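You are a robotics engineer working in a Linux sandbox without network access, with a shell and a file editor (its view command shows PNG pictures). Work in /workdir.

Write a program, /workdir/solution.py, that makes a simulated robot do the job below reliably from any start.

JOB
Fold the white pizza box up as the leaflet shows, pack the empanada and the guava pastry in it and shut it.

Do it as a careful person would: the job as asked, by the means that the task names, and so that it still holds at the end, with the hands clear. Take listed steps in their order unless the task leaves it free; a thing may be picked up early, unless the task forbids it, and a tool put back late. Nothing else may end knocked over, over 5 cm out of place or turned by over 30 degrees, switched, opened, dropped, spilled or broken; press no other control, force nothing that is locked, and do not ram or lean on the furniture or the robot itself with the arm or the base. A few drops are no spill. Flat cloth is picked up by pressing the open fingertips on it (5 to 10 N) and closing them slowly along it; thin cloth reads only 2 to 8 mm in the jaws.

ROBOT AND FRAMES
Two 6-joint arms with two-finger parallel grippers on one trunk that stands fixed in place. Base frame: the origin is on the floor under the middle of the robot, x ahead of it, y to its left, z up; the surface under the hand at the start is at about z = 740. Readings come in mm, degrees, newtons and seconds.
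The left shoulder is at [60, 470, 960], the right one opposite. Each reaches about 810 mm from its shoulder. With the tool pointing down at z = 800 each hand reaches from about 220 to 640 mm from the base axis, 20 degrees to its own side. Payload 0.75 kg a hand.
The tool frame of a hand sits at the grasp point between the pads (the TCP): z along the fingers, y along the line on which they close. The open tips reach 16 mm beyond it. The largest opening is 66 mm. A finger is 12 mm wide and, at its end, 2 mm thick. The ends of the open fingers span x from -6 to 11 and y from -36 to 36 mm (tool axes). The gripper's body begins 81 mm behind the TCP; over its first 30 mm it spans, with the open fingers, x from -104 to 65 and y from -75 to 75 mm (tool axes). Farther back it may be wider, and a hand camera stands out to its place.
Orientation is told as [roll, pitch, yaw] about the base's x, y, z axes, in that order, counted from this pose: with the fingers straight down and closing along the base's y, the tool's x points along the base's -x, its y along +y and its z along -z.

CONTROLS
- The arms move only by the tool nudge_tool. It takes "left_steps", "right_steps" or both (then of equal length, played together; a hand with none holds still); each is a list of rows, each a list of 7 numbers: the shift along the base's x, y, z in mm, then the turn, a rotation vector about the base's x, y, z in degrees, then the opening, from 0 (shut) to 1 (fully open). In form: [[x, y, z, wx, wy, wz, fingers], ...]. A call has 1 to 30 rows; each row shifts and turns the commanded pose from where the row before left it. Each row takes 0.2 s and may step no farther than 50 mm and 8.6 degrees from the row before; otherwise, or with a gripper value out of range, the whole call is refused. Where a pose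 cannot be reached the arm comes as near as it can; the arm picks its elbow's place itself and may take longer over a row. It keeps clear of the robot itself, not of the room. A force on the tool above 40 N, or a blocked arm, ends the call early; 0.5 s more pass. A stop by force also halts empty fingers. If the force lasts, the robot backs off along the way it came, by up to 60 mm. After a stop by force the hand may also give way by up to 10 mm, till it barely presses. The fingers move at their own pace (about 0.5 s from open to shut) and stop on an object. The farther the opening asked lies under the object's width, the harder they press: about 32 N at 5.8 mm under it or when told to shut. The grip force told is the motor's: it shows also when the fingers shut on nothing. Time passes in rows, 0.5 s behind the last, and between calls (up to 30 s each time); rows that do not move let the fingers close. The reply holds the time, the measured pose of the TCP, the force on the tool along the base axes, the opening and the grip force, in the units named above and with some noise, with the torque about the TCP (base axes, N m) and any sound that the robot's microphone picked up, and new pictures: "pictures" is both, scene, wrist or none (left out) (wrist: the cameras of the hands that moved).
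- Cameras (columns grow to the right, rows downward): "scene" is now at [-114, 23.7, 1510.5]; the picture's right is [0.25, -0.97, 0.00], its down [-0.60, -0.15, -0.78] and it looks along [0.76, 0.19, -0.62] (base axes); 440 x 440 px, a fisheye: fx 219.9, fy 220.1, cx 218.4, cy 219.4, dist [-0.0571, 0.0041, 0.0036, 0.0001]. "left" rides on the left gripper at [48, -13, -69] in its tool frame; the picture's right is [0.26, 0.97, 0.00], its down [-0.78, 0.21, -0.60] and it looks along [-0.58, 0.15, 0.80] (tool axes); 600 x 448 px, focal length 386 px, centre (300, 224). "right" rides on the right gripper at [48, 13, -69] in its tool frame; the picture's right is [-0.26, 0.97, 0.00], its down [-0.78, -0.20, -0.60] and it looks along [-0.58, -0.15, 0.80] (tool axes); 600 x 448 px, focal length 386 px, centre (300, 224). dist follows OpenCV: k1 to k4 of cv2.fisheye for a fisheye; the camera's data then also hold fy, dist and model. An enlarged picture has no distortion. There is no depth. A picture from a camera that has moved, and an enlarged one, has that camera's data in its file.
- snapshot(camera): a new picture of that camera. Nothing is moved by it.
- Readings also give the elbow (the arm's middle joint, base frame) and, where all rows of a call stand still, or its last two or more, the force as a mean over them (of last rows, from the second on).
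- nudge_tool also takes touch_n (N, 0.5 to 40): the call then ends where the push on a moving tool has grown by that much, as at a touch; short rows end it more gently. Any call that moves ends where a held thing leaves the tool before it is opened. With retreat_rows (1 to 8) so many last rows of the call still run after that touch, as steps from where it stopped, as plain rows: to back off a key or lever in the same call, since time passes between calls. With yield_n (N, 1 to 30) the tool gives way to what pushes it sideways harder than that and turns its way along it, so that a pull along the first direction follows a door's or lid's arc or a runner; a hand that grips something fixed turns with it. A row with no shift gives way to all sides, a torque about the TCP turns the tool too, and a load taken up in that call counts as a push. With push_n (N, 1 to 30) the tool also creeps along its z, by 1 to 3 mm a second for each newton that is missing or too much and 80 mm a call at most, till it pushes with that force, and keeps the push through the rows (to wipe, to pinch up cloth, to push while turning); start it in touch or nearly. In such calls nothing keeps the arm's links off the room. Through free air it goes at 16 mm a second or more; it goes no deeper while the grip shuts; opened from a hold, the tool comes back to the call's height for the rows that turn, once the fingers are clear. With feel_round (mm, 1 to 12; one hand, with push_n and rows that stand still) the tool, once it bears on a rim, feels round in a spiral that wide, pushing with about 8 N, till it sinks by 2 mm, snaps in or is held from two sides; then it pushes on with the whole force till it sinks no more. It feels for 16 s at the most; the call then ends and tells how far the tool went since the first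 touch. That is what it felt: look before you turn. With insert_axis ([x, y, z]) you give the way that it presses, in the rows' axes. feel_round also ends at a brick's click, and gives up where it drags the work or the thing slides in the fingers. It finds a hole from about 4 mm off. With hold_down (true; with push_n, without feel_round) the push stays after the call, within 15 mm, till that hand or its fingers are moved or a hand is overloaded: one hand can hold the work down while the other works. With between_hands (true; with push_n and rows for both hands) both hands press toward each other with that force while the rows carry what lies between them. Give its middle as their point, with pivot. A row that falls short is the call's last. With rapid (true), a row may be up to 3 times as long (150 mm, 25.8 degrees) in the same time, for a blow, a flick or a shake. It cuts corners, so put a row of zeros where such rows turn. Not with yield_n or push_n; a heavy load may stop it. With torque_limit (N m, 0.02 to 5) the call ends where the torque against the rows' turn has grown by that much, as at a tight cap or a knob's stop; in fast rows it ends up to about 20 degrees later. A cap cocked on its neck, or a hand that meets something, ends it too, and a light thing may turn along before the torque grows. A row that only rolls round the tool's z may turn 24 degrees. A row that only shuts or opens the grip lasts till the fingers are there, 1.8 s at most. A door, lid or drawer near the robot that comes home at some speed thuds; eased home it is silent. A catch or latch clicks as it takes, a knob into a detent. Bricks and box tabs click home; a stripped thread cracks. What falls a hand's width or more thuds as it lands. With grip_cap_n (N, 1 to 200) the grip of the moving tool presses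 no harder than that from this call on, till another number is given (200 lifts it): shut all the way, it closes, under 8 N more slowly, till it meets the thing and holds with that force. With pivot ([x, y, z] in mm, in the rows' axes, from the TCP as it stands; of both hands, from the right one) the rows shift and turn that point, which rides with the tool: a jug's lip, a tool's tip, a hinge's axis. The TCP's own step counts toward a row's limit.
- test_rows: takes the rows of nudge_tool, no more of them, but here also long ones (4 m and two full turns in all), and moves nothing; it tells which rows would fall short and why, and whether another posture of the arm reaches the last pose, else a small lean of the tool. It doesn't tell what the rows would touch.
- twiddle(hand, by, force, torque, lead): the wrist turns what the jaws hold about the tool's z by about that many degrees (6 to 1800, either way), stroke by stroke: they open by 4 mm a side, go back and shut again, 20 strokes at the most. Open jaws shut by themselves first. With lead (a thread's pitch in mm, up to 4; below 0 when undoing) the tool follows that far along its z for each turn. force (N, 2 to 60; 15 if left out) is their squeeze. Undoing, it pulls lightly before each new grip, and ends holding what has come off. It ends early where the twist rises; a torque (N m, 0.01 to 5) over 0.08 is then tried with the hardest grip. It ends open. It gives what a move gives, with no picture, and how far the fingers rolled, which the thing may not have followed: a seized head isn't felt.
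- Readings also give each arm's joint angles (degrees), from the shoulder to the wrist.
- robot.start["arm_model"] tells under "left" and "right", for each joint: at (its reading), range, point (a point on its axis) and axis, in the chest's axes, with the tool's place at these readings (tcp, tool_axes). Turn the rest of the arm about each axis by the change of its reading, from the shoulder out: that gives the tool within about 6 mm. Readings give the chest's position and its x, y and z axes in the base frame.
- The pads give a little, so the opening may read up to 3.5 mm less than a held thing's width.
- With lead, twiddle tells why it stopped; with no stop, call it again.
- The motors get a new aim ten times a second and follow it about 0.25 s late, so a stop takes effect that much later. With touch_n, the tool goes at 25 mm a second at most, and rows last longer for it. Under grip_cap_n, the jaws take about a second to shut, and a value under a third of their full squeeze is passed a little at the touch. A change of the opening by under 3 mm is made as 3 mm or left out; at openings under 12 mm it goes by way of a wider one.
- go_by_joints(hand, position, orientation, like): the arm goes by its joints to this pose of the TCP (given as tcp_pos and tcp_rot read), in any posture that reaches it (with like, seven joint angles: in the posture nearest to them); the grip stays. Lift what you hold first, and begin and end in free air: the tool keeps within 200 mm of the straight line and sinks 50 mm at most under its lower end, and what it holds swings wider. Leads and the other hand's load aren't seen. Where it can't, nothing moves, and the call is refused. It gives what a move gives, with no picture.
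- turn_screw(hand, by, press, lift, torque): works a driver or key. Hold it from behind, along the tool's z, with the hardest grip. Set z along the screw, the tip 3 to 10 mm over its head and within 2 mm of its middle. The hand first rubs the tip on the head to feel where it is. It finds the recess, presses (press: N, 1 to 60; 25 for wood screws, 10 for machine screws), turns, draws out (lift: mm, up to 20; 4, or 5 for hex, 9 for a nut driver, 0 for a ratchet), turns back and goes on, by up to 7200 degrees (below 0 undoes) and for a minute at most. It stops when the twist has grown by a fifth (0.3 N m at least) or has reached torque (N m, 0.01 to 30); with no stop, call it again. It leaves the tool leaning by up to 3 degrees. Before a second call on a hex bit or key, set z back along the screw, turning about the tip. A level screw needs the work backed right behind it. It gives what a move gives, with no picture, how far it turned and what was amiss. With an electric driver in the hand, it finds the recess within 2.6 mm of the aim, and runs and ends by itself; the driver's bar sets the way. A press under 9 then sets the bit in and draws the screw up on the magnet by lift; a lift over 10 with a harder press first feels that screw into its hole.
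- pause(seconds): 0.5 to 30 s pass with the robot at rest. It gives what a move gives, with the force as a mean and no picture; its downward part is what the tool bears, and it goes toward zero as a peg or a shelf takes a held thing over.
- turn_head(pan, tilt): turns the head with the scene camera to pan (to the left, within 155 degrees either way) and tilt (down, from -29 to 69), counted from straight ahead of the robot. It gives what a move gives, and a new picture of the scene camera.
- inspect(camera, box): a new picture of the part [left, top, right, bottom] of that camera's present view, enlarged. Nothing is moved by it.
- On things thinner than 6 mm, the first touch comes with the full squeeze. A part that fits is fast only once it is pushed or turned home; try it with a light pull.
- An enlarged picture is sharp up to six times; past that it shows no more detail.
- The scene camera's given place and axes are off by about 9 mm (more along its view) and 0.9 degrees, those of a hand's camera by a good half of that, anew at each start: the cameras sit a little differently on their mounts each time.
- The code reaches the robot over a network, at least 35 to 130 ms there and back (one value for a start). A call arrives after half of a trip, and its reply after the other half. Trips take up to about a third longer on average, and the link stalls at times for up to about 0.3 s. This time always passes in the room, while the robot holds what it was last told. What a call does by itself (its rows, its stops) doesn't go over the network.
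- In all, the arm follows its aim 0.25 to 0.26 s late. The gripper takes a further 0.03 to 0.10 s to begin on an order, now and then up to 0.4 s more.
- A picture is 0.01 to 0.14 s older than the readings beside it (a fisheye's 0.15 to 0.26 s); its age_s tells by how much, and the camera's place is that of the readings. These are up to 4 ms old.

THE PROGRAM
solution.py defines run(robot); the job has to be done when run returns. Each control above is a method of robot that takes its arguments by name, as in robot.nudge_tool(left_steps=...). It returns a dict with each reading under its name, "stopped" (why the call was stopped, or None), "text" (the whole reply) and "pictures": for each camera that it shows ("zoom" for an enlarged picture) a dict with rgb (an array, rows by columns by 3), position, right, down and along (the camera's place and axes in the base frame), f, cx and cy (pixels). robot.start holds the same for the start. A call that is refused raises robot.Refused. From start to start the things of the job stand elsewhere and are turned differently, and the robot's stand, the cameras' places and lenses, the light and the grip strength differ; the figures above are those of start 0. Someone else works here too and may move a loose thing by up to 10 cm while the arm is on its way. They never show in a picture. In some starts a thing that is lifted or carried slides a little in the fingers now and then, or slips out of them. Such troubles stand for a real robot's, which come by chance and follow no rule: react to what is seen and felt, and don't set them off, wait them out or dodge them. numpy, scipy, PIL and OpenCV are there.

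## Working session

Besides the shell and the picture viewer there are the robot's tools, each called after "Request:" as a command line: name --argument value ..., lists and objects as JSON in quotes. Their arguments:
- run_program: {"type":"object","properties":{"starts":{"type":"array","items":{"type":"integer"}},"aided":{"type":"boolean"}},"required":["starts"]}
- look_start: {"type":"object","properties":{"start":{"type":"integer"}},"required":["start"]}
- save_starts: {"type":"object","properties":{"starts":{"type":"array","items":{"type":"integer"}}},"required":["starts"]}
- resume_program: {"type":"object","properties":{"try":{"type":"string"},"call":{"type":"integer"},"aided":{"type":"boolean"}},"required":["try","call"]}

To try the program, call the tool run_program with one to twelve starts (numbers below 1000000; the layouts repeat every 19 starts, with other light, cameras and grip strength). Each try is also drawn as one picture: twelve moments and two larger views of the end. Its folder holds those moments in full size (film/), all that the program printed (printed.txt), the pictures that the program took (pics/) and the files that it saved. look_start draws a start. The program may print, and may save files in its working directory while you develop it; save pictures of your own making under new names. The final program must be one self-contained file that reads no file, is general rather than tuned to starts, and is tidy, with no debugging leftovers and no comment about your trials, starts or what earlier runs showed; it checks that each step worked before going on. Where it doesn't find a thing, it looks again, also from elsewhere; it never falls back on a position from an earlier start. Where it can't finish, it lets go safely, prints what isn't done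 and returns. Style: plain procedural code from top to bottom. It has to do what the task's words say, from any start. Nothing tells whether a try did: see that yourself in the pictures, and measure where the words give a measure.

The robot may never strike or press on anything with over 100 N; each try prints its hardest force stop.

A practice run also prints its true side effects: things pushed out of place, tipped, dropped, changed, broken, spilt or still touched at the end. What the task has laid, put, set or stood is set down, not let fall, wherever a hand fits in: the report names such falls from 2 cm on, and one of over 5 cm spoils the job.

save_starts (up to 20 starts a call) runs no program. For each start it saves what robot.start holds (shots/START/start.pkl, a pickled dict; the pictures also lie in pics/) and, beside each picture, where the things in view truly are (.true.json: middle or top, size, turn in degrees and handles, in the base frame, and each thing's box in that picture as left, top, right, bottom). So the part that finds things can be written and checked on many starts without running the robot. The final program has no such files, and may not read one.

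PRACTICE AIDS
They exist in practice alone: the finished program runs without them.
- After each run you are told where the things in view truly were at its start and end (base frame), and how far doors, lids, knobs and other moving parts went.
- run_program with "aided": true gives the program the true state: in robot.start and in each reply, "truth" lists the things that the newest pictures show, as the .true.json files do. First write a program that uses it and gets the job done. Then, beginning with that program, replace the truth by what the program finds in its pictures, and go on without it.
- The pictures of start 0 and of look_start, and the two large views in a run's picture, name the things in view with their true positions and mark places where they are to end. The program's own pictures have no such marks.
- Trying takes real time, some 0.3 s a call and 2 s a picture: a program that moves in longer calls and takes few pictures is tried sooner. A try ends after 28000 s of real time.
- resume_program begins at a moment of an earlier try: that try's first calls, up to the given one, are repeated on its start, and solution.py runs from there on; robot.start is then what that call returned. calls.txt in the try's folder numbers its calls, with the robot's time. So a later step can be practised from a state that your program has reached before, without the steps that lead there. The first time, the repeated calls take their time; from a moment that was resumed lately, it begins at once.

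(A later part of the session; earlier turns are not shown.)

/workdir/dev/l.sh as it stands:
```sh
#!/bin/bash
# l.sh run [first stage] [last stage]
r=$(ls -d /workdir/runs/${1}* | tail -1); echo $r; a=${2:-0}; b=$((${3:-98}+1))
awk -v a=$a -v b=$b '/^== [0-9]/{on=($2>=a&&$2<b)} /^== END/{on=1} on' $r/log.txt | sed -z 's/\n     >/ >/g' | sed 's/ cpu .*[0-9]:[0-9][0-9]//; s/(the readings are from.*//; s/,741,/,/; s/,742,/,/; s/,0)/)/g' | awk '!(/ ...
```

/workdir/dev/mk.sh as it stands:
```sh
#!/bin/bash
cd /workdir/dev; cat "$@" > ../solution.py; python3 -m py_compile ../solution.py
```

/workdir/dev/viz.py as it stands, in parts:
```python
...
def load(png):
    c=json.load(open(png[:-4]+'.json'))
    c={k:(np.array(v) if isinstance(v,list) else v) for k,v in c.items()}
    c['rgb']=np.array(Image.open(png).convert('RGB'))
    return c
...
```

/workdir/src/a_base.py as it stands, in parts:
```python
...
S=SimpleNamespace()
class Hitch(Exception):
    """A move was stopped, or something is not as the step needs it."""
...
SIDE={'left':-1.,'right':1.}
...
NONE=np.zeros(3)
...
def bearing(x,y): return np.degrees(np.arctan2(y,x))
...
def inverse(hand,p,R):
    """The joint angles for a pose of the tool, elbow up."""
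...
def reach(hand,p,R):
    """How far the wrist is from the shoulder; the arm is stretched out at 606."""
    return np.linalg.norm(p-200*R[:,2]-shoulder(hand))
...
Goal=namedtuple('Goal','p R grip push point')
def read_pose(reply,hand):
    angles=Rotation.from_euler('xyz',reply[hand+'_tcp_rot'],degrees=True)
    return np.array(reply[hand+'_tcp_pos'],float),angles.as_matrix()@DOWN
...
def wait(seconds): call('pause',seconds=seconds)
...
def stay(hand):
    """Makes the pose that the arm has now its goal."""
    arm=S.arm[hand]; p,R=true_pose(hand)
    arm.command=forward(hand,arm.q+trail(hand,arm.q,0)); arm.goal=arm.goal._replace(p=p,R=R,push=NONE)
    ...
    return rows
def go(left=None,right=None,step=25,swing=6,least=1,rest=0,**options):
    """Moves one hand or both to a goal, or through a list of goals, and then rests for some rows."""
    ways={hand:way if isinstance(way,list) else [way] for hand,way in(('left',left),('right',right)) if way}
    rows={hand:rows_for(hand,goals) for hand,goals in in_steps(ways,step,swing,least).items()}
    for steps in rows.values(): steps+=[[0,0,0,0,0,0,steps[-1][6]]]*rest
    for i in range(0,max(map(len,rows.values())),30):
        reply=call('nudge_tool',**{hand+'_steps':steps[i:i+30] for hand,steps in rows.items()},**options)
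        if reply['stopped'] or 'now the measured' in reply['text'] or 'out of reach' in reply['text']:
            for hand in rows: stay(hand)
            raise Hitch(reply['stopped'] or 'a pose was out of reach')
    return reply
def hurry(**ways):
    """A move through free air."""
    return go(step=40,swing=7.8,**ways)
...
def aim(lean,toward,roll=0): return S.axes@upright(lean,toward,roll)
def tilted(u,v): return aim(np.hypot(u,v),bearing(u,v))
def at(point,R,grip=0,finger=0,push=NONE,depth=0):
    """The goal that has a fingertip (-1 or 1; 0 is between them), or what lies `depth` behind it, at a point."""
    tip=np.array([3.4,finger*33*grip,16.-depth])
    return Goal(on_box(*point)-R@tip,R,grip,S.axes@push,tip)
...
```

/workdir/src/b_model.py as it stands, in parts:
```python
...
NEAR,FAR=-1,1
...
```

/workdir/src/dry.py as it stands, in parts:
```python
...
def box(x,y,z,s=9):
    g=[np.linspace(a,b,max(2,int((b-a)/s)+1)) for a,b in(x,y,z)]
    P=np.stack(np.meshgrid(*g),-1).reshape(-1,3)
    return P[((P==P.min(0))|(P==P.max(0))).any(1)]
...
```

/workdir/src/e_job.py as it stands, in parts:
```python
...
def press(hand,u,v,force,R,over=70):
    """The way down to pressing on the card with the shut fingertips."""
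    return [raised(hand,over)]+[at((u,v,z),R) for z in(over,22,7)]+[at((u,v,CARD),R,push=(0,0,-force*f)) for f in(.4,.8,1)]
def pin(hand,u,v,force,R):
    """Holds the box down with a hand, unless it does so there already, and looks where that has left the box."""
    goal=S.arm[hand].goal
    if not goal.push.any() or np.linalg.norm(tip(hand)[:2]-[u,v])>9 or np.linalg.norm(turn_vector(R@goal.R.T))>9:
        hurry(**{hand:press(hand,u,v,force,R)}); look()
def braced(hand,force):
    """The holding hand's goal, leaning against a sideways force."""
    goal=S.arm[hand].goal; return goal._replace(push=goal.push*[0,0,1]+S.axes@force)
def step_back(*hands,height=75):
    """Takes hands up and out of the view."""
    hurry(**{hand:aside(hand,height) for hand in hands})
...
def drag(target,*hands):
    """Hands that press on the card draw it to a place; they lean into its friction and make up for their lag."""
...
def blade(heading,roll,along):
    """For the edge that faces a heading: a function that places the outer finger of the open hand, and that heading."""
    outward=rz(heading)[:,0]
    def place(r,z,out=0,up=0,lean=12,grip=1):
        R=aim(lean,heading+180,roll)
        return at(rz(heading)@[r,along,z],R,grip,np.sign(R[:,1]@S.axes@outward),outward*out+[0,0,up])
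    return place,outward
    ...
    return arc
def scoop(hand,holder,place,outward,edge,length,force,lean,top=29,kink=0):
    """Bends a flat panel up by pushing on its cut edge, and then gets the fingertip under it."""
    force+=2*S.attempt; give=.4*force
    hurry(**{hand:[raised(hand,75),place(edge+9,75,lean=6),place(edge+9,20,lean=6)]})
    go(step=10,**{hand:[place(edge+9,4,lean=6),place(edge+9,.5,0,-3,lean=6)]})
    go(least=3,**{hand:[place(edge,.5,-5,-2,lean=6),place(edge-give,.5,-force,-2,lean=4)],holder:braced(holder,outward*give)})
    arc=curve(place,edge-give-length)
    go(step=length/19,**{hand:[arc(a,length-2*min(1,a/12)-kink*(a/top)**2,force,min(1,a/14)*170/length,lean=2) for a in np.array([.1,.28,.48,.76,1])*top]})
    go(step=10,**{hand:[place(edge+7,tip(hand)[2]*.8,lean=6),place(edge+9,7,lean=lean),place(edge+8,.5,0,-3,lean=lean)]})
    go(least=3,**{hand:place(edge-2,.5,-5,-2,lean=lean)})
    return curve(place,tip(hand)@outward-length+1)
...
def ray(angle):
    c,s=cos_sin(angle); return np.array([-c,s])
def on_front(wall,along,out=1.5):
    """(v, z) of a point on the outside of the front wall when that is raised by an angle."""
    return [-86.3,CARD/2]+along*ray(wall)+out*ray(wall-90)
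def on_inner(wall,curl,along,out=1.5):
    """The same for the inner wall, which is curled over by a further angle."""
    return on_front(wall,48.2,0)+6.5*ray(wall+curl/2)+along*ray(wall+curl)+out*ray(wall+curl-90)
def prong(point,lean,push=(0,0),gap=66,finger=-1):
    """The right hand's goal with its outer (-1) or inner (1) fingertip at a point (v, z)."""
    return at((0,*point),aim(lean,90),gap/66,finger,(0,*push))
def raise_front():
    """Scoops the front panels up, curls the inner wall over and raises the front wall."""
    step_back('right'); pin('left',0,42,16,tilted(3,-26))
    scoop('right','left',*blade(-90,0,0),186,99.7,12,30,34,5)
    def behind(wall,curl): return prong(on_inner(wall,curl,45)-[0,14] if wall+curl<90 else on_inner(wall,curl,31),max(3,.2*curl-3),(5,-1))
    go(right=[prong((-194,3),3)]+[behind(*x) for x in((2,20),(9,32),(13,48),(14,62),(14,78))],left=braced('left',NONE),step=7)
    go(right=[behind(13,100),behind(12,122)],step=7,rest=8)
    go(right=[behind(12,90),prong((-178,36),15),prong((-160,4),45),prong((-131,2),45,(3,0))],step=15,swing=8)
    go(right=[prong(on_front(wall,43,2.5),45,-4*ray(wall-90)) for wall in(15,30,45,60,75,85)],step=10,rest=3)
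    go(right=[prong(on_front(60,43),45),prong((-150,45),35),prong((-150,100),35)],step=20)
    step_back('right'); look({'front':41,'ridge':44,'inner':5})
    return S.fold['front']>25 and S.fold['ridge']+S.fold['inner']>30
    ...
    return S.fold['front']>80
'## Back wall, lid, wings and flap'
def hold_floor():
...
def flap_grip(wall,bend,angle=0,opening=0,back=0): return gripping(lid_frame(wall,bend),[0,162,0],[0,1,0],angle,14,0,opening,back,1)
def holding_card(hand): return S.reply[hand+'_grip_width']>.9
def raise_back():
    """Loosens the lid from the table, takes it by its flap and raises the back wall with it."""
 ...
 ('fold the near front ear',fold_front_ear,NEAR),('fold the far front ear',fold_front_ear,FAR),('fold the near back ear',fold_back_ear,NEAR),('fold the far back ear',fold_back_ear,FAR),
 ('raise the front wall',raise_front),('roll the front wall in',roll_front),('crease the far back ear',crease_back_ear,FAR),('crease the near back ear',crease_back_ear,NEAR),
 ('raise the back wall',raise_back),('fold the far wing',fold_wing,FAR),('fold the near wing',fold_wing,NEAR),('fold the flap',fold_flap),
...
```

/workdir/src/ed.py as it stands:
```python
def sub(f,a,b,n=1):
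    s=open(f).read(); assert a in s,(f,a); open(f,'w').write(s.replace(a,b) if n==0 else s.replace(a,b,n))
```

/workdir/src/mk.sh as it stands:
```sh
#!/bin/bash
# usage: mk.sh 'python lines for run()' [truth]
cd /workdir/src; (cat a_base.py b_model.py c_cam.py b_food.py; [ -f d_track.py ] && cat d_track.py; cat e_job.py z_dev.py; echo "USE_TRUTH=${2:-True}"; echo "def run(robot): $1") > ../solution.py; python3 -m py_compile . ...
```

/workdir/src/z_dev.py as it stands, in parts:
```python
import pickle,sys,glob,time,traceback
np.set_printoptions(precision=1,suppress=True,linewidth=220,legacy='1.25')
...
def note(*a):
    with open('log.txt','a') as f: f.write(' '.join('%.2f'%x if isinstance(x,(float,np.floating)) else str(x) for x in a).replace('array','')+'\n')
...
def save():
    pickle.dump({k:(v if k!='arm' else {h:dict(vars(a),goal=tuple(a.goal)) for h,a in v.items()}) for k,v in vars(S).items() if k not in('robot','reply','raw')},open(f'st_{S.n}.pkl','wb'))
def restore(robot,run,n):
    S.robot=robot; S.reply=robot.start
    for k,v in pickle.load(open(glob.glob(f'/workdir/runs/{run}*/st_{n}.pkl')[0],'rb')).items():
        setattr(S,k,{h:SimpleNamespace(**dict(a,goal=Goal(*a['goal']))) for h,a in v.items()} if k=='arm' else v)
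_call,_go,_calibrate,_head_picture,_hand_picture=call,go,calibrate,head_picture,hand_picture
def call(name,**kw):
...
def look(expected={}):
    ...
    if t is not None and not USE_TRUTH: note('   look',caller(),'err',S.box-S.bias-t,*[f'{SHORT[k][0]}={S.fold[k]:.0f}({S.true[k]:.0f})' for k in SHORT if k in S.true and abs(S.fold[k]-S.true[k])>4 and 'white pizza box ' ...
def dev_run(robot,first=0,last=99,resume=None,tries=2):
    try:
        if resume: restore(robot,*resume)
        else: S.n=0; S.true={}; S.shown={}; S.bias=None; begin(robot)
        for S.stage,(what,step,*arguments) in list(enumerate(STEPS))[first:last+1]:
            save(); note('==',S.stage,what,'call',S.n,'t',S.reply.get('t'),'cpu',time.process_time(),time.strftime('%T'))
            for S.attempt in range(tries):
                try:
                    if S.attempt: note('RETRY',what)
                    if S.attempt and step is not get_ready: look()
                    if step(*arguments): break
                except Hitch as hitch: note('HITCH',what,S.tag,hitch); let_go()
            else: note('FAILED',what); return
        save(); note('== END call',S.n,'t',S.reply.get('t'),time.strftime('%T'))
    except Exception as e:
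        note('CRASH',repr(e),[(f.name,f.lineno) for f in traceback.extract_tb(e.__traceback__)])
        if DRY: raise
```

```bash
cd /workdir; sed -n 1,60p src/dry.py | cut -c1-260; dev/l.sh 070_start14 7 7 | cut -c1-150 | head -16; ls runs/070_start9/film | head -20
```

```text
"""usage: dry.py first last [v] [start]; dry run of the steps with a fake robot: reach, joints, clearances"""
import sys,numpy as np,importlib.util,os,json,cv2
from scipy.spatial import cKDTree
os.chdir('/tmp')
spec=importlib.util.spec_from_file_location('sol','/workdir/solution.py'); M=importlib.util.module_from_spec(spec); spec.loader.exec_module(M)
S=M.S; STAND=float(os.environ.get('STAND',515)); V='v' in sys.argv
def box(x,y,z,s=9):
    g=[np.linspace(a,b,max(2,int((b-a)/s)+1)) for a,b in(x,y,z)]
    P=np.stack(np.meshgrid(*g),-1).reshape(-1,3)
    return P[((P==P.min(0))|(P==P.max(0))).any(1)]
BODY={h:np.vstack([box((-32,30),(-60,60),(-106,-81)),box((-24,24),(-75,75),(-104,-81)),box((-104,-58),(-21,21),(-125,-88)),box((-60,-30),(-12,12),(-135,-110)),box((36,65),(13*s-12,13*s+12),(-100,-62)),box((-30,30),(-30,30),(-215,-111),14)]) for h,s in M.SIDE.i
def fingers(g,z0=16):
    Z=np.arange(z0,-81,-6.); F=[]
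    x0,x1,t=(np.interp(-Z,[-16,-5,6,20,40,60,80],v) for v in([-1.5,-5,-9,-14,-20,-25,-28],[8.3,10,13,15,18,20,20],[2,6.5,11,17,26,35,42]))
    return np.array([(x,k*(33*g+y),z) for k in(-1,1) for i,z in enumerate(Z) for x in np.linspace(x0[i],x1[i],4) for y in(0,t[i])])
def cloud(h,p,R,g):
    q=M.inverse(h,p,R); P=M.chain(h,q)[0]; ring=np.vstack([np.eye(3),-np.eye(3)])*28
    return np.vstack([np.vstack([BODY[h],fingers(g)])@R.T+p,(np.linspace(P[2],P[3],12)[:,None]+ring).reshape(-1,3)]),q
FLAT={}
for k,(_,_,_,poly) in M.PANELS.items():
    p=np.array(poly,np.float32); Q=np.stack(np.meshgrid(*[np.linspace(a,b,int((b-a)/4)+2) for a,b in zip(p.min(0),p.max(0))]),-1).reshape(-1,2)
    Q=Q[[cv2.pointPolygonTest(p,(float(x),float(y)),False)>=0 for x,y in Q]]; FLAT[k]=np.c_[Q,np.full(len(Q),1.45)]
def card():
    C={k:FLAT[k]@A.T+t for k in FLAT for A,t in[M.panel_pose(k,S.fold)]}; C={k:v[v[:,2]>8] for k,v in C.items()}
    return np.vstack(list(C.values())+[[[0,0,-999]]]),sum([[k]*len(v) for k,v in C.items()],[])+['floor']
T=[0]
def check(way):
    n=len(next(iter(way.values()))); rep={h:dict(reach=0,near=999,plate=999,stand=999,low=999,q=[M.inverse(h,*S.arm[h].goal[:2])],card=(999,'')) for h in way}; gap=999
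    CP,names=card(); tree=cKDTree(CP)
    for i in range(n):
        C={}
        for h,a in S.arm.items():
            p,R,g=(way[h][i] if h in way else a.goal)[:3]; C[h],q=cloud(h,p,R,g)
            if h in way:
                r=rep[h]; P=C[h]; d=M.reach(h,p,R); r['reach']=max(r['reach'],d); r['near']=min(r['near'],d); r['q'].append(q)
                r['plate']=min(r['plate'],np.hypot(np.maximum(P[:,0]-184,0),np.maximum(P[:,2]-833,0)).min())
                k=(P[:,2]<1005)&(P[:,1]>-110); r['stand']=min(r['stand'],(STAND+.48*(P[k,2]-740)-P[k,0]).min() if k.any() else 999)
                B=P[:len(BODY[h])]; r['low']=min(r['low'],B[:,2].min()-740)
                d,j=tree.query((np.vstack([BODY[h],fingers(g,-35)])@R.T+p-M.on_box(0,0,0))@S.axes,distance_upper_bound=30)
                if d.min()<r['card'][0]: r['card']=(d.min(),M.SHORT.get(names[j[d.argmin()]],'-')[0])
        gap=min(gap,cKDTree(C['left']).query(C['right'],distance_upper_bound=99)[0].min())
    out=f'{T[0]:5.1f} {S.tag:15s} n{n:<3d} gap{min(gap,99):3.0f}{"!" if gap<12 else " "}'
    for h,r in rep.items():
        q=np.array(r['q']); bad=abs(np.diff(q,axis=0)).max()>28 or abs(q[:,5]).max()>170 or abs(q[:,3]).max()>170 or q[:,4].max()>125 or q[:,4].min()<10
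        out+=f" | {h[0]} r{r['near']:.0f}{'!' if r['near']<125 else ''}-{r['reach']:.0f}{'!' if r['reach']>592 else ''} pl{r['plate']:.0f}{'!' if r['plate']<6 else ''} st{r['stand']:.0f}{'!' if r['stand']<6 else ''} lo{r['low']:.0f} {r['card'][1]}{r['card'][0]
    if '!' in out or V: print(out)
M.DRY=True; M.save=lambda *a:None; M.note=lambda *a:print(*a[:3],'t=%.0f'%T[0]) if a[0] in('==','HITCH','FAILED') and (V or a[0]!='==') else None
_cp=M.clear_place
def clear_place(x):
    t=_cp(x)
    if t[1]>150: print('   place',t)
    return t
M.clear_place=clear_place
_steps=M.in_steps
def in_steps(*a): w=_steps(*a); check(w); return w
M.in_steps=in_steps
_rows=M.rows_for
def rows_for(h,goals):
    a=S.arm[h]; top=0; R=M.JOINT_RANGE.copy(); M.JOINT_RANGE[:]=[[-999],[999]]; out=[]
    for g in goals: out+=_rows(h,[g]); top=max(top,M.inverse(h,*a.command)[1])
/workdir/runs/070_start14
== 7 raise the front wall call 117 t 245.40
118 raise_front:2 r -3,-528,156 e 1,2,2 F 8,4,-3 w0/22 > box=(339,155,-2)
119 pin:4 l -1,42,2 e -1,0,-1 F -0,4,25 w0/22
121 scoop:3 r 2,-196,19 e 2,-1,-1 F 2,2,3 w66/0
122 scoop:4 r 0,-197,-0 e 0,-2,-1 F -1,-4,16 w66/0
123 scoop:5 l 1,47,2 e -1,0,-1 F -2,9,24 w0/22
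123 scoop:5 r 0,-185,-0 e 0,-4,-1 F -11,-33,8 w66/0
124 scoop:7 r 2,-153,57 e 2,5,5 F -5,-20,2 w66/0 > FW=15 WT=17 IW=38
125 scoop:8 r 3,-190,1 e 3,4,0 F -5,-7,10 w66/0 > FW=0 WT=3 IW=16
126 scoop:9 r 0,-181,1 e 0,3,0 F -6,-11,6 w66/0
127 raise_front:5 l 1,47,2 e -1,0,-1 F 1,1,23 w0/22
127 raise_front:5 r -0,-134,48 e -0,3,-1 F 5,5,-3 w66/0 > FW=15 WT=19 IW=63
128 raise_front:6 r 0,-112,40 e 0,2,-1 F 7,11,-3 w66/0 > IW=106
   text: stopped in row 12 (right hand): the force on the tool passed its limit at 40 N 
129 raise_front:7 r 5,-139,0 e 0,0,0 F 2,0,1 w66/0 > FW=1 WT=7 IW=56 box=(341,158,-1)
00_0s.png
01_18s.png
02_35s.png
03_48s.png
04_68s.png
05_98s.png
06_120s.png
07_162s.png
08_193s.png
09_233s.png
10_290s.png
11_336s.png
```

```bash
cd /workdir/src; cp e_job.py /workdir/dev/e_job_070.py; cat > /tmp/e1.py <<'EOF'
from ed import sub
s=open('e_job.py').read()
a=s.index("def raise_front():"); b=s.index("'## Back wall, lid, wings and flap'")
new='''def hold_behind():
    """The left hand holds the floor down while the right one works on the front wall."""
    pin('left',0,42,16,tilted(3,-26))
def crease_ridge():
    """Takes the inner wall so deep that the pads keep its own crease straight, and twists it up round the ridge's."""
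    step_back('right'); hold_behind()
    def grip(wall,total,opening=0,back=2.5,push=0):
        return at((0,*on_front(wall,48.2,0)+back*ray(total)),aim(90-total,90),opening,push=(0,0,-push))
    wall=S.fold['front']; total=min(90,wall+S.fold['ridge']+S.fold['inner'])
    if total<45:
        scoop('right','left',*blade(-90,0,0),186,99.7,8,45,25)
        go(right=[prong(on_front(*x),45) for x in((8,88),(18,75),(26,62),(30,51))],left=braced('left',NONE),step=8)
        wall,total=30,45
        go(right=[prong(on_front(wall,51),45,gap=gap) for gap in(44,22,8)],least=2)
    else:
        hurry(right=grip(wall,total,.6,70)); go(right=grip(wall,total,.6),step=12)
    go(right=grip(wall,total),rest=3)
    if not holding_card('right'): raise Hitch('the inner wall is not in the jaws')
    most=max(angle for angle in range(80,113) if angle==80 or reach('right',*grip(2,angle)[:2])<588)
    go(right=[grip(wall*(1-f)+2*f,total*(1-f)+most*f,push=5*f) for f in np.linspace(.2,1,5)],rest=2)
    wait(5)
    go(right=[grip(18,75),grip(36,82)])
    go(right=grip(36,82,.5),rest=1)
    go(right=[prong((-150,28),20),prong((-150,10),45),prong(on_front(8,43,2.5),45)],step=15,swing=8)
    go(right=[prong(on_front(wall,43,2.5),45,-4*ray(wall-90)) for wall in(20,32,45,60,75,85)],step=10,rest=4)
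    go(right=[prong(on_front(60,43),45),prong((-135,28),45),prong((-180,73),45)],step=20)
    step_back('right'); look({'front':41,'ridge':52,'inner':3})
    return S.fold['front']>25 and S.fold['ridge']+S.fold['inner']>35
def draw_near():
    """The left hand draws the box toward the right arm, now that the front panels are off the table."""
    target=[333,90]
    for attempt in range(4):
        if np.hypot(*(S.box[:2]-target))<9+2*attempt: return
        pin('left',0,42,8,tilted(3,-26)); drag([*target,S.box[2]],'left'); look()
    raise Hitch('the box does not slide')
def roll_front():
    """Rolls the inner wall down over the ears and clamps it to the front wall until its tabs click into the floor."""
    draw_near(); hold_behind()
    def behind(wall,lean,force=3): return prong(on_front(wall,41),lean,-force*ray(wall-90))
    def clasp(wall,curl,push):
        point=on_inner(wall,curl,34); across=point-on_front(wall,np.interp(curl,[60,100,135],[41,33,18]))
        return prong(point,max(2,bearing(*across)),push,np.hypot(*across),1)
    def clamp(v,z,lean,opening,force=0): return at((0,v,z),aim(lean,90),opening,push=(0,0,-force))
    wall=S.fold['front']; curl=np.clip(S.fold['ridge']+S.fold['inner'],45,100)
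    hurry(right=[prong(on_front(wall-12,41)+[-45,z],45) for z in(90,45)])
    go(right=[behind(wall-12,45,0),behind(wall,45),behind(62,47),behind(74,52),behind(82,59)],step=10)
    go(right=[clasp(82,curl-18,(4,0)),clasp(82,curl,(4,0))],least=3,loose=True)
    go(right=[clasp(82,c,(3,-np.interp(c,[60,105],[2,9]))) for c in np.linspace(curl,115,6)[1:]],loose=True)
    go(right=[clasp(82+6*f,115+20*f,(4,-9)) for f in np.linspace(.2,1,5)],loose=True)
    go(right=[clasp(88+f,135+32*f,(6,-7)) for f in np.linspace(.2,1,5)],loose=True)
    def seat():
        go(right=[clamp(-80,16,0,.42),clamp(-80,12,-6,.42)],least=2,rest=2,loose=True)
        if 'click' in go(right=clamp(-83,12,-6,0),rest=4,grip_cap_n=200,loose=True)['text']: return True
        return S.reply['right_grip_width']<12 and any('click' in go(right=clamp(-85,12,-4,0,force),least=2,rest=6,grip_cap_n=squeeze,loose=True)['text'] for squeeze,force in((14,4),(11,6),(9,8),(7,8)))
    any(seat() for attempt in range(4))
    go(right=clamp(-83,16,0,.5),rest=2,grip_cap_n=200,loose=True)
    step_back('right'); look({'front':90,'ridge':80,'inner':100,('wall',NEAR):90,('wall',FAR):90,('front ear',NEAR):90,('front ear',FAR):90})
    return S.fold['front']>80
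'''
open('e_job.py','w').write(s[:a]+new+s[b:])
sub('e_job.py',"('raise the front wall',raise_front)","('raise the front wall',crease_ridge)")
sub('e_job.py',"lean,top=29,kink=0):","lean,top=29):")
sub('e_job.py',"-kink*(a/top)**2","")
sub('e_job.py',"def holding_card(hand): return S.reply[hand+'_grip_width']>.9\n","")
sub('e_job.py',"def step_back(","def holding_card(hand): return S.reply[hand+'_grip_width']>.9\ndef step_back(")
sub('e_job.py',"""        hurry(**{hand:press(hand,u,v,force,R)}); look()
""","""        hurry(**{hand:press(hand,u,v,force,R)}); look()
    elif abs(goal.push[2]+force)>1: go(least=2,**{hand:goal._replace(push=np.array([0,0,-force]))})
""")
sub('a_base.py','''def go(left=None,right=None,step=25,swing=6,least=1,rest=0,**options):
    """Moves one hand or both to a goal, or through a list of goals, and then rests for some rows."""''','''def go(left=None,right=None,step=25,swing=6,least=1,rest=0,loose=False,**options):
    """Moves one hand or both to a goal, or through a list of goals, and then rests for some rows.

    With `loose` the jaws only push the card about, so that it is no hitch when they lose it.
    """''')
sub('a_base.py',"""            for hand in rows: stay(hand)
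""","""            for hand in rows: stay(hand)
            if loose and 'left the tool' in str(reply['stopped']):
                return go(step=8,rest=rest,loose=True,**{hand:way[-1] for hand,way in ways.items()},**options)
""")
EOF
python3 /tmp/e1.py; ./mk.sh "dev_run(robot,7,8,resume=('070_start7',124),tries=1)"; STAND=560 python3 dry.py 0 8 9 2>&1 | grep -E 'crease_r|roll_f|seat|Error|Trace|line|HITCH|FAIL' | cut -c1-170; grep -h -i -E 'someone|moved by|slid' /workdir/runs/0[4-7]*/printed.txt | sort | uniq -c | head
```

```text
238.6 roll_front:10   n9   gap 82  | r r421-450 pl88 st168 lo57 IW2! q[52 38 96 59 27 2]
241.0 roll_front:11   n4   gap 70  | r r457-480 pl88 st174 lo77 IW1! q[55 41 87 28 33 34]
242.4 roll_front:12   n5   gap 52  | r r485-502 pl88 st176 lo88 IW5! q[57 44 79 15 42 47]
244.0 roll_front:13   n5   gap 24  | r r514-549 pl87 st177 lo96 IW1! q[60 52 62 1 64 59]
245.6 roll_front:14   n4   gap 11! | r r551-574 pl87 st174 lo87 IW1! q[61 59 49 -3 77 62]
251.2 roll_front:18   n1   gap 25  | r r551-551 pl87 st177 lo94 IW2! q[60 53 60 0 66 60]Traceback (most recent call last):
  File "/tmp/e1.py", line 1, in <module>
    from ed import sub
ModuleNotFoundError: No module named 'ed'
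```

```bash
cd /workdir/src; PYTHONPATH=. python3 /tmp/e1.py; ./mk.sh "dev_run(robot,7,8,resume=('070_start7',124),tries=1)"; STAND=560 python3 dry.py 0 8 9 2>&1 | grep -E 'crease_r|roll_f|seat|genexpr|Error|Trace|line|HITCH|FAIL' | cut -c1-170
```

```text
250.0 roll_front:12   n8   gap 72  | r r419-481 pl89 st172 lo62 IW1! q[55 40 86 26 35 36]
252.2 roll_front:13   n5   gap 52  | r r486-502 pl88 st176 lo92 IW2! q[57 44 79 15 42 47]
253.8 roll_front:14   n5   gap 24  | r r514-549 pl87 st177 lo96 IW1! q[60 52 62 1 64 59]
255.4 seat:1          n4   gap 11! | r r551-574 pl87 st174 lo87 IW1! q[61 59 49 -3 77 62]
258.8 roll_front:20   n1   gap 25  | r r551-551 pl87 st177 lo94 IW4! q[60 53 60 0 66 60]
```

Request:
run_program --starts '[7,14,4,9]' --aided true

```text
start 7: the program ran to its end; ended at 14 s after 9 calls; force stops 0; side effects: none; picture: runs/071_start7/film.png
truly, at the start (base frame, mm): white pizza box middle [339.0, 181.0, 741.0], turned -19.0 degrees; empanada middle [492.0, -68.0, 755.0], turned 139.0 degrees; white pizza box inside top [339.0, 183.0, 743.0], turned -19.0 degrees; guava pastry middle [418.0, -136.0, 755.0], turned 129.0 degrees; white pizza box right back ear middle [474.0, 251.0, 741.0], turned to 0.0 degrees (shut 90.0, open 0.0); white pizza box back wall middle [375.0, 286.0, 741.0], turned to -0.0 degrees (shut 90.0, open 0.0); white pizza box right lid wing middle [501.0, 357.0, 741.0], turned to 0.0 degrees (shut 90.0, open 0.0); white pizza box lid middle [409.0, 386.0, 741.0], turned to 0.0 degrees (shut 90.0, open 0.0); white pizza box right side middle [439.0, 147.0, 741.0], turned to 0.0 degrees (shut 90.0, open 0.0); pizza box leaflet middle [710.0, 271.0, 873.0], turned -90.0 degrees; white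 pizza box left back ear middle [275.0, 320.0, 741.0], turned to 0.0 degrees (shut 90.0, open 0.0); white pizza box left lid wing middle [320.0, 420.0, 741.0], turned to 0.0 degrees (shut 90.0, open 0.0); white pizza box lid flap middle [442.0, 481.0, 741.0], turned to 0.0 degrees (shut 90.0, open 0.0); white pizza box left side middle [239.0, 216.0, 741.0], turned to 0.0 degrees (shut 90.0, open 0.0); white pizza box right front ear middle [402.0, 41.0, 741.0], turned to -0.0 degrees (shut 90.0, open 0.0); white pizza box front wall middle [303.0, 77.0, 741.0], turned to -0.0 degrees (shut 90.0, open 0.0)
truly, at the end (base frame, mm): white pizza box middle [339.0, 181.0, 741.0], turned -19.0 degrees; empanada middle [492.0, -68.0, 755.0], turned 139.0 degrees; white pizza box inside top [339.0, 183.0, 743.0], turned -19.0 degrees; guava pastry middle [418.0, -136.0, 755.0], turned 129.0 degrees; white pizza box left lid wing middle [320.0, 420.0, 741.0], turned to 0.0 degrees (shut 90.0, open 0.0); white pizza box lid middle [409.0, 386.0, 741.0], turned to 0.0 degrees (shut 90.0, open 0.0); white pizza box lid flap middle [442.0, 481.0, 741.0], turned to 0.0 degrees (shut 90.0, open 0.0); white pizza box left back ear middle [275.0, 320.0, 741.0], turned to 0.0 degrees (shut 90.0, open 0.0); white pizza box back wall middle [375.0, 286.0, 741.0], turned to -0.0 degrees (shut 90.0, open 0.0); white pizza box right lid wing middle [501.0, 357.0, 741.0], turned to 0.0 degrees (shut 90.0, open 0.0); small baking sheet middle [455.0, -102.0, 744.0], turned 133.0 degrees; white pizza box right back ear middle [474.0, 251.0, 741.0], turned to 0.0 degrees (shut 90.0, open 0.0); white pizza box left side middle [239.0, 216.0, 741.0], turned to 0.0 degrees (shut 90.0, open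 0.0); white pizza box right side middle [439.0, 147.0, 741.0], turned to 0.0 degrees (shut 90.0, open 0.0); sauce lid middle [480.0, 752.0, 754.0], turned -90.0 degrees; white pizza box inner wall middle [285.0, 25.0, 741.0], turned to 0.0 degrees (shut 90.0, open 0.0)
truly, parts that move: white pizza box right back ear turns from 90 (shut) to 0 (open) degrees: 0 at the start, 0 to 0 on the way, 0 at the end; white pizza box back wall turns from 90 (shut) to 0 (open) degrees: -0 at the start, -0 to -0 on the way, -0 at the end; white pizza box right lid wing turns from 90 (shut) to 0 (open) degrees: 0 at the start, 0 to 0 on the way, 0 at the end; white pizza box lid turns from 90 (shut) to 0 (open) degrees: 0 at the start, 0 to 0 on the way, 0 at the end; white pizza box right side turns from 90 (shut) to 0 (open) degrees: 0 at the start, 0 to 0 on the way, 0 at the end; white pizza box left back ear turns from 90 (shut) to 0 (open) degrees: 0 at the start, 0 to 0 on the way, 0 at the end; white pizza box left lid wing turns from 90 (shut) to 0 (open) degrees: 0 at the start, 0 to 0 on the way, 0 at the end; white pizza box lid flap turns from 90 (shut) to 0 (open) degrees: 0 at the start, 0 to 0 on the way, 0 at the end

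start 14: the program ran to its end; ended at 21 s after 12 calls; force stops 0; side effects: none; picture: runs/071_start14/film.png
truly, at the start (base frame, mm): white pizza box middle [499.0, 170.0, 741.0], turned -13.0 degrees; empanada middle [415.0, -122.0, 755.0], turned -108.0 degrees; white pizza box inside top [500.0, 172.0, 743.0], turned -13.0 degrees; guava pastry middle [506.0, -162.0, 755.0], turned -118.0 degrees; white pizza box left side middle [397.0, 194.0, 741.0], turned to 0.0 degrees (shut 90.0, open 0.0); white pizza box left back ear middle [422.0, 301.0, 741.0], turned to 0.0 degrees (shut 90.0, open 0.0); white pizza box left front ear middle [371.0, 85.0, 741.0], turned to -0.0 degrees (shut 90.0, open 0.0); white pizza box back wall middle [525.0, 278.0, 741.0], turned to -0.0 degrees (shut 90.0, open 0.0); white pizza box front wall middle [474.0, 62.0, 741.0], turned to -0.0 degrees (shut 90.0, open 0.0); white pizza box wall top middle [468.0, 35.0, 741.0], turned to -0.0 degrees (shut 90.0, open 0.0); white pizza box left lid wing middle [457.0, 405.0, 741.0], turned to 0.0 degrees (shut 90.0, open 0.0); white pizza box inner wall middle [461.0, 9.0, 741.0], turned to 0.0 degrees (shut 90.0, open 0.0); white pizza box right side middle [602.0, 146.0, 741.0], turned to 0.0 degrees (shut 90.0, open 0.0); small baking sheet middle [460.0, -142.0, 744.0], turned -114.0 degrees; white pizza box lid middle [549.0, 380.0, 741.0], turned to 0.0 degrees (shut 90.0, open 0.0); white pizza box right back ear middle [627.0, 253.0, 741.0], turned to 0.0 degrees (shut 90.0, open 0.0)
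truly, at the end (base frame, mm): white pizza box middle [499.0, 170.0, 741.0], turned -13.0 degrees; empanada middle [415.0, -122.0, 755.0], turned -108.0 degrees; white pizza box inside top [500.0, 172.0, 743.0], turned -13.0 degrees; guava pastry middle [506.0, -162.0, 755.0], turned -118.0 degrees; white pizza box left back ear middle [422.0, 301.0, 741.0], turned to 0.0 degrees (shut 90.0, open 0.0); white pizza box left lid wing middle [457.0, 405.0, 741.0], turned to 0.0 degrees (shut 90.0, open 0.0); small baking sheet middle [460.0, -142.0, 744.0], turned -114.0 degrees; white pizza box left side middle [397.0, 194.0, 741.0], turned to 0.0 degrees (shut 90.0, open 0.0); white pizza box back wall middle [525.0, 278.0, 741.0], turned to -0.0 degrees (shut 90.0, open 0.0); white pizza box lid middle [549.0, 380.0, 741.0], turned to 0.0 degrees (shut 90.0, open 0.0); white pizza box lid flap middle [572.0, 479.0, 741.0], turned to 0.0 degrees (shut 90.0, open 0.0); white pizza box left front ear middle [371.0, 85.0, 741.0], turned to -0.0 degrees (shut 90.0, open 0.0); white pizza box right lid wing middle [643.0, 362.0, 741.0], turned to 0.0 degrees (shut 90.0, open 0.0); white pizza box right back ear middle [627.0, 253.0, 741.0], turned to 0.0 degrees (shut 90.0, open 0.0); white pizza box front wall middle [474.0, 62.0, 741.0], turned to -0.0 degrees (shut 90.0, open 0.0); white pizza box inner wall middle [461.0, 9.0, 741.0], turned to 0.0 degrees (shut 90.0, open 0.0)
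truly, parts that move: white pizza box left side turns from 90 (shut) to 0 (open) degrees: 0 at the start, 0 to 0 on the way, 0 at the end; white pizza box left back ear turns from 90 (shut) to 0 (open) degrees: 0 at the start, 0 to 0 on the way, 0 at the end; white pizza box left front ear turns from 90 (shut) to 0 (open) degrees: -0 at the start, -0 to -0 on the way, -0 at the end; white pizza box back wall turns from 90 (shut) to 0 (open) degrees: -0 at the start, -0 to -0 on the way, -0 at the end; white pizza box front wall turns from 90 (shut) to 0 (open) degrees: -0 at the start, -0 to -0 on the way, -0 at the end; white pizza box wall top turns from 90 (shut) to 0 (open) degrees: -0 at the start, -0 to -0 on the way, -0 at the end; white pizza box left lid wing turns from 90 (shut) to 0 (open) degrees: 0 at the start, 0 to 0 on the way, 0 at the end; white pizza box inner wall turns from 90 (shut) to 0 (open) degrees: 0 at the start, 0 to 0 on the way, 0 at the end

start 4: the program ran to its end; ended at 17 s after 9 calls; force stops 0; side effects: none; picture: runs/071_start4/film.png
truly, at the start (base frame, mm): white pizza box middle [292.0, 44.0, 741.0], turned 35.0 degrees; empanada middle [334.0, -317.0, 755.0], turned -65.0 degrees; white pizza box inside top [291.0, 45.0, 743.0], turned 35.0 degrees; guava pastry middle [428.0, -285.0, 755.0], turned -75.0 degrees; white pizza box front wall middle [356.0, -47.0, 741.0], turned to -0.0 degrees (shut 90.0, open 0.0); white pizza box wall top middle [371.0, -69.0, 741.0], turned to -0.0 degrees (shut 90.0, open 0.0); white pizza box right front ear middle [443.0, 13.0, 741.0], turned to -0.0 degrees (shut 90.0, open 0.0); white pizza box inner wall middle [387.0, -91.0, 741.0], turned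 to -0.0 degrees (shut 90.0, open 0.0); white pizza box right side middle [379.0, 105.0, 741.0], turned to -0.0 degrees (shut 90.0, open 0.0); white pizza box left front ear middle [270.0, -109.0, 741.0], turned to -0.0 degrees (shut 90.0, open 0.0); white pizza box left side middle [206.0, -17.0, 741.0], turned to 0.0 degrees (shut 90.0, open 0.0); white pizza box back wall middle [228.0, 135.0, 741.0], turned to -0.0 degrees (shut 90.0, open 0.0); pizza box leaflet middle [629.0, 5.0, 873.0], turned -92.0 degrees; white pizza box right back ear middle [315.0, 195.0, 741.0], turned to 0.0 degrees (shut 90.0, open 0.0); small baking sheet middle [381.0, -301.0, 744.0], turned -71.0 degrees; white pizza box lid middle [168.0, 221.0, 741.0], turned to -0.0 degrees (shut 90.0, open 0.0)
truly, at the end (base frame, mm): white pizza box middle [292.0, 44.0, 741.0], turned 35.0 degrees; empanada middle [334.0, -317.0, 755.0], turned -65.0 degrees; white pizza box inside top [291.0, 45.0, 743.0], turned 35.0 degrees; guava pastry middle [428.0, -285.0, 755.0], turned -75.0 degrees; small baking sheet middle [381.0, -301.0, 744.0], turned -71.0 degrees; sauce lid middle [430.0, 602.0, 754.0], turned -90.0 degrees; white pizza box left front ear middle [270.0, -109.0, 741.0], turned to -0.0 degrees (shut 90.0, open 0.0); white pizza box right lid wing middle [244.0, 278.0, 741.0], turned to 0.0 degrees (shut 90.0, open 0.0); white pizza box inner wall middle [387.0, -91.0, 741.0], turned to -0.0 degrees (shut 90.0, open 0.0); drying board middle [435.0, 640.0, 751.0], turned -90.0 degrees; pot divider middle [485.0, 640.0, 766.0], turned -90.0 degrees; sauce tub middle [430.0, 678.0, 763.0], turned -90.0 degrees; white pizza box wall top middle [371.0, -69.0, 741.0], turned to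 -0.0 degrees (shut 90.0, open 0.0); carrier lid middle [255.0, 660.0, 748.0], turned -90.0 degrees; white pizza box right back ear middle [315.0, 195.0, 741.0], turned to 0.0 degrees (shut 90.0, open 0.0); white pizza box front wall middle [356.0, -47.0, 741.0], turned to -0.0 degrees (shut 90.0, open 0.0)
truly, parts that move: white pizza box front wall turns from 90 (shut) to 0 (open) degrees: -0 at the start, -0 to -0 on the way, -0 at the end; white pizza box wall top turns from 90 (shut) to 0 (open) degrees: -0 at the start, -0 to -0 on the way, -0 at the end; white pizza box right front ear turns from 90 (shut) to 0 (open) degrees: -0 at the start, -0 to -0 on the way, -0 at the end; white pizza box inner wall turns from 90 (shut) to 0 (open) degrees: -0 at the start, -0 to -0 on the way, -0 at the end; white pizza box right side turns from 90 (shut) to 0 (open) degrees: -0 at the start, -0 to -0 on the way, -0 at the end; white pizza box left front ear turns from 90 (shut) to 0 (open) degrees: -0 at the start, -0 to -0 on the way, -0 at the end; white pizza box left side turns from 90 (shut) to 0 (open) degrees: 0 at the start, 0 to 0 on the way, 0 at the end; white pizza box back wall turns from 90 (shut) to 0 (open) degrees: -0 at the start, -0 to -0 on the way, -0 at the end

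start 9: the program ran to its end; ended at 26 s after 17 calls; force stops 0; side effects: none; picture: runs/071_start9/film.png
truly, at the start (base frame, mm): white pizza box middle [366.0, 150.0, 741.0], turned -13.0 degrees; empanada middle [306.0, -184.0, 755.0], turned -84.0 degrees; white pizza box inside top [367.0, 152.0, 743.0], turned -13.0 degrees; guava pastry middle [406.0, -183.0, 755.0], turned -94.0 degrees; small baking sheet middle [356.0, -184.0, 744.0], turned -90.0 degrees; white pizza box inner wall middle [330.0, -11.0, 741.0], turned to 0.0 degrees (shut 90.0, open 0.0); white pizza box wall top middle [336.0, 16.0, 741.0], turned to -0.0 degrees (shut 90.0, open 0.0); white pizza box front wall middle [342.0, 42.0, 741.0], turned to -0.0 degrees (shut 90.0, open 0.0); white pizza box right front ear middle [444.0, 17.0, 741.0], turned to -0.0 degrees (shut 90.0, open 0.0); white pizza box left side middle [263.0, 174.0, 741.0], turned to 0.0 degrees (shut 90.0, open 0.0); white pizza box left front ear middle [239.0, 64.0, 741.0], turned to -0.0 degrees (shut 90.0, open 0.0); white pizza box back wall middle [391.0, 258.0, 741.0], turned to -0.0 degrees (shut 90.0, open 0.0); white pizza box right side middle [469.0, 127.0, 741.0], turned to 0.0 degrees (shut 90.0, open 0.0); white pizza box left back ear middle [288.0, 281.0, 741.0], turned to 0.0 degrees (shut 90.0, open 0.0); white pizza box right back ear middle [494.0, 235.0, 741.0], turned to 0.0 degrees (shut 90.0, open 0.0); white pizza box lid middle [414.0, 361.0, 741.0], turned to 0.0 degrees (shut 90.0, open 0.0)
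truly, at the end (base frame, mm): white pizza box middle [366.0, 150.0, 741.0], turned -13.0 degrees; empanada middle [306.0, -184.0, 755.0], turned -84.0 degrees; white pizza box inside top [367.0, 152.0, 743.0], turned -13.0 degrees; guava pastry middle [406.0, -183.0, 755.0], turned -94.0 degrees; white pizza box inner wall middle [330.0, -11.0, 741.0], turned to 0.0 degrees (shut 90.0, open 0.0); white pizza box wall top middle [336.0, 16.0, 741.0], turned to -0.0 degrees (shut 90.0, open 0.0); white pizza box front wall middle [342.0, 42.0, 741.0], turned to -0.0 degrees (shut 90.0, open 0.0); small baking sheet middle [356.0, -184.0, 744.0], turned -90.0 degrees; white pizza box right front ear middle [444.0, 17.0, 741.0], turned to -0.0 degrees (shut 90.0, open 0.0); white pizza box left front ear middle [239.0, 64.0, 741.0], turned to -0.0 degrees (shut 90.0, open 0.0); white pizza box right side middle [469.0, 127.0, 741.0], turned to 0.0 degrees (shut 90.0, open 0.0); white pizza box left side middle [263.0, 174.0, 741.0], turned to 0.0 degrees (shut 90.0, open 0.0); white pizza box back wall middle [391.0, 258.0, 741.0], turned to -0.0 degrees (shut 90.0, open 0.0); white pizza box right back ear middle [494.0, 235.0, 741.0], turned to 0.0 degrees (shut 90.0, open 0.0); white pizza box left back ear middle [288.0, 281.0, 741.0], turned to 0.0 degrees (shut 90.0, open 0.0); pizza box leaflet middle [715.0, 100.0, 873.0], turned -88.0 degrees
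truly, parts that move: white pizza box inner wall turns from 90 (shut) to 0 (open) degrees: 0 at the start, 0 to 0 on the way, 0 at the end; white pizza box wall top turns from 90 (shut) to 0 (open) degrees: -0 at the start, -0 to -0 on the way, -0 at the end; white pizza box front wall turns from 90 (shut) to 0 (open) degrees: -0 at the start, -0 to -0 on the way, -0 at the end; white pizza box right front ear turns from 90 (shut) to 0 (open) degrees: -0 at the start, -0 to -0 on the way, -0 at the end; white pizza box left side turns from 90 (shut) to 0 (open) degrees: 0 at the start, 0 to 0 on the way, 0 at the end; white pizza box left front ear turns from 90 (shut) to 0 (open) degrees: -0 at the start, -0 to -0 on the way, -0 at the end; white pizza box back wall turns from 90 (shut) to 0 (open) degrees: -0 at the start, -0 to -0 on the way, -0 at the end; white pizza box right side turns from 90 (shut) to 0 (open) degrees: 0 at the start, 0 to 0 on the way, 0 at the end
```

```bash
cd /workdir/src; rm -rf ../runs/071_*; cat > /tmp/e2.py <<'EOF'
from ed import sub
s=open('z_dev.py').read()
a=s.index("def restore("); b=s.index("_call,_go,")
s=s[:a]+'''def restore(robot):
    S.robot=robot; S.reply=robot.start; q={h:inverse(h,*read_pose(robot.start,h)) for h in SIDE}; best=[]
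    for f in glob.glob('/workdir/runs/0[7-9]*/st_*.pkl')+glob.glob('/workdir/runs/[1-9]*/st_*.pkl'):
        d=pickle.load(open(f,'rb')); best.append((round(sum(abs(d['arm'][h]['q']-q[h]).max() for h in SIDE),1),-os.path.getmtime(f),f))
    miss,_,f=min(best); note('resume',f,miss); assert miss<1
    for k,v in pickle.load(open(f,'rb')).items():
        setattr(S,k,{h:SimpleNamespace(**dict(a,goal=Goal(*a['goal']))) for h,a in v.items()} if k=='arm' else v)
'''+s[b:]
open('z_dev.py','w').write(s)
sub('z_dev.py',"import pickle,sys,glob,time,traceback","import pickle,sys,glob,time,traceback,os")
sub('z_dev.py',"def dev_run(robot,first=0,last=99,resume=None,tries=2):","def dev_run(robot,first=0,last=99,tries=2):")
sub('z_dev.py',"        if resume: restore(robot,*resume)\n        else: S.n=0;","        if robot.start['t']>1: restore(robot); first=S.stage if first is None else first\n        else: first=first or 0; S.n=0;")
sub('z_dev.py',"        save(); note('== END","        S.stage+=1; save(); note('== END")
EOF
PYTHONPATH=. python3 /tmp/e2.py; grep -n 'dev_run\|start *=' dry.py | cut -c1-200; ./mk.sh "dev_run(robot,None,8,tries=1)"
```

```text
90:    if first: M.dev_run(robot,0,first-1)
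92:    M.dev_run(robot,first,last,(0,0) if first else None); print('start',start,'time %.0f'%T[0])
```

Request:
resume_program --try "070_start7" --call 124 --aided true

```text
start 7: the program ran to its end; ended at 362 s after 44 calls; force stops 1, the hardest at 40 N; side effects: none; picture: runs/072_start7/film.png
truly, at the start (base frame, mm): white pizza box middle [339.0, 181.0, 741.0], turned -19.0 degrees; empanada middle [492.0, -68.0, 755.0], turned 139.0 degrees; white pizza box inside top [339.0, 183.0, 743.0], turned -19.0 degrees; guava pastry middle [418.0, -136.0, 755.0], turned 129.0 degrees; white pizza box right back ear middle [474.0, 251.0, 741.0], turned to 0.0 degrees (shut 90.0, open 0.0); white pizza box back wall middle [375.0, 286.0, 741.0], turned to -0.0 degrees (shut 90.0, open 0.0); white pizza box right lid wing middle [501.0, 357.0, 741.0], turned to 0.0 degrees (shut 90.0, open 0.0); white pizza box lid middle [409.0, 386.0, 741.0], turned to 0.0 degrees (shut 90.0, open 0.0); white pizza box right side middle [439.0, 147.0, 741.0], turned to 0.0 degrees (shut 90.0, open 0.0); pizza box leaflet middle [710.0, 271.0, 873.0], turned -90.0 degrees; white pizza box left back ear middle [275.0, 320.0, 741.0], turned to 0.0 degrees (shut 90.0, open 0.0); white pizza box left lid wing middle [320.0, 420.0, 741.0], turned to 0.0 degrees (shut 90.0, open 0.0); white pizza box lid flap middle [442.0, 481.0, 741.0], turned to 0.0 degrees (shut 90.0, open 0.0); white pizza box left side middle [239.0, 216.0, 741.0], turned to 0.0 degrees (shut 90.0, open 0.0); white pizza box right front ear middle [402.0, 41.0, 741.0], turned to -0.0 degrees (shut 90.0, open 0.0); white pizza box front wall middle [303.0, 77.0, 741.0], turned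 to -0.0 degrees (shut 90.0, open 0.0)
truly, at the end (base frame, mm): white pizza box middle [340.0, 109.0, 741.0], turned -7.0 degrees; empanada middle [492.0, -68.0, 755.0], turned 138.0 degrees; white pizza box inside top [340.0, 111.0, 743.0], turned -7.0 degrees; guava pastry middle [418.0, -136.0, 755.0], turned 128.0 degrees; white pizza box lid middle [364.0, 324.0, 741.0], turned to -0.0 degrees (shut 90.0, open 0.0); white pizza box left back ear middle [282.0, 215.0, 772.0], turned to 55.0 degrees (shut 90.0, open 0.0); white pizza box left lid wing middle [270.0, 338.0, 742.0], turned to 0.2 degrees (shut 90.0, open 0.0); white pizza box lid flap middle [376.0, 424.0, 742.0], turned to 0.0 degrees (shut 90.0, open 0.0); white pizza box right back ear middle [421.0, 199.0, 772.0], turned to 55.6 degrees (shut 90.0, open 0.0); white pizza box right lid wing middle [460.0, 316.0, 742.0], turned to 0.4 degrees (shut 90.0, open 0.0); white pizza box back wall middle [352.0, 219.0, 741.0], turned to 0.0 degrees (shut 90.0, open 0.0); small baking sheet middle [455.0, -102.0, 744.0], turned 132.0 degrees; white pizza box left side middle [250.0, 119.0, 764.0], turned to 69.5 degrees (shut 90.0, open 0.0); white pizza box right side middle [430.0, 99.0, 764.0], turned to 66.6 degrees (shut 90.0, open 0.0); white pizza box wall top middle [327.0, 2.0, 787.0], turned to 51.9 degrees (shut 90.0, open 0.0); white pizza box inner wall middle [329.0, 13.0, 812.0], turned to -0.3 degrees (shut 90.0, open 0.0)
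truly, parts that move: white pizza box right back ear turns from 90 (shut) to 0 (open) degrees: 0 at the start, -11.2 to 108.8 on the way, 55.6 at the end; white pizza box back wall turns from 90 (shut) to 0 (open) degrees: -0 at the start, -0.4 to 0.3 on the way, 0 at the end; white pizza box right lid wing turns from 90 (shut) to 0 (open) degrees: 0 at the start, 0 to 0.4 on the way, 0.4 at the end; white pizza box lid turns from 90 (shut) to 0 (open) degrees: 0 at the start, -0.3 to 0.1 on the way, -0 at the end; white pizza box right side turns from 90 (shut) to 0 (open) degrees: 0 at the start, 0 to 139.9 on the way, 66.6 at the end; white pizza box left back ear turns from 90 (shut) to 0 (open) degrees: 0 at the start, -26.5 to 107.6 on the way, 55 at the end; white pizza box left lid wing turns from 90 (shut) to 0 (open) degrees: 0 at the start, 0 to 0.2 on the way, 0.2 at the end; white pizza box lid flap turns from 90 (shut) to 0 (open) degrees: 0 at the start, 0 to 0 on the way, 0 at the end
```

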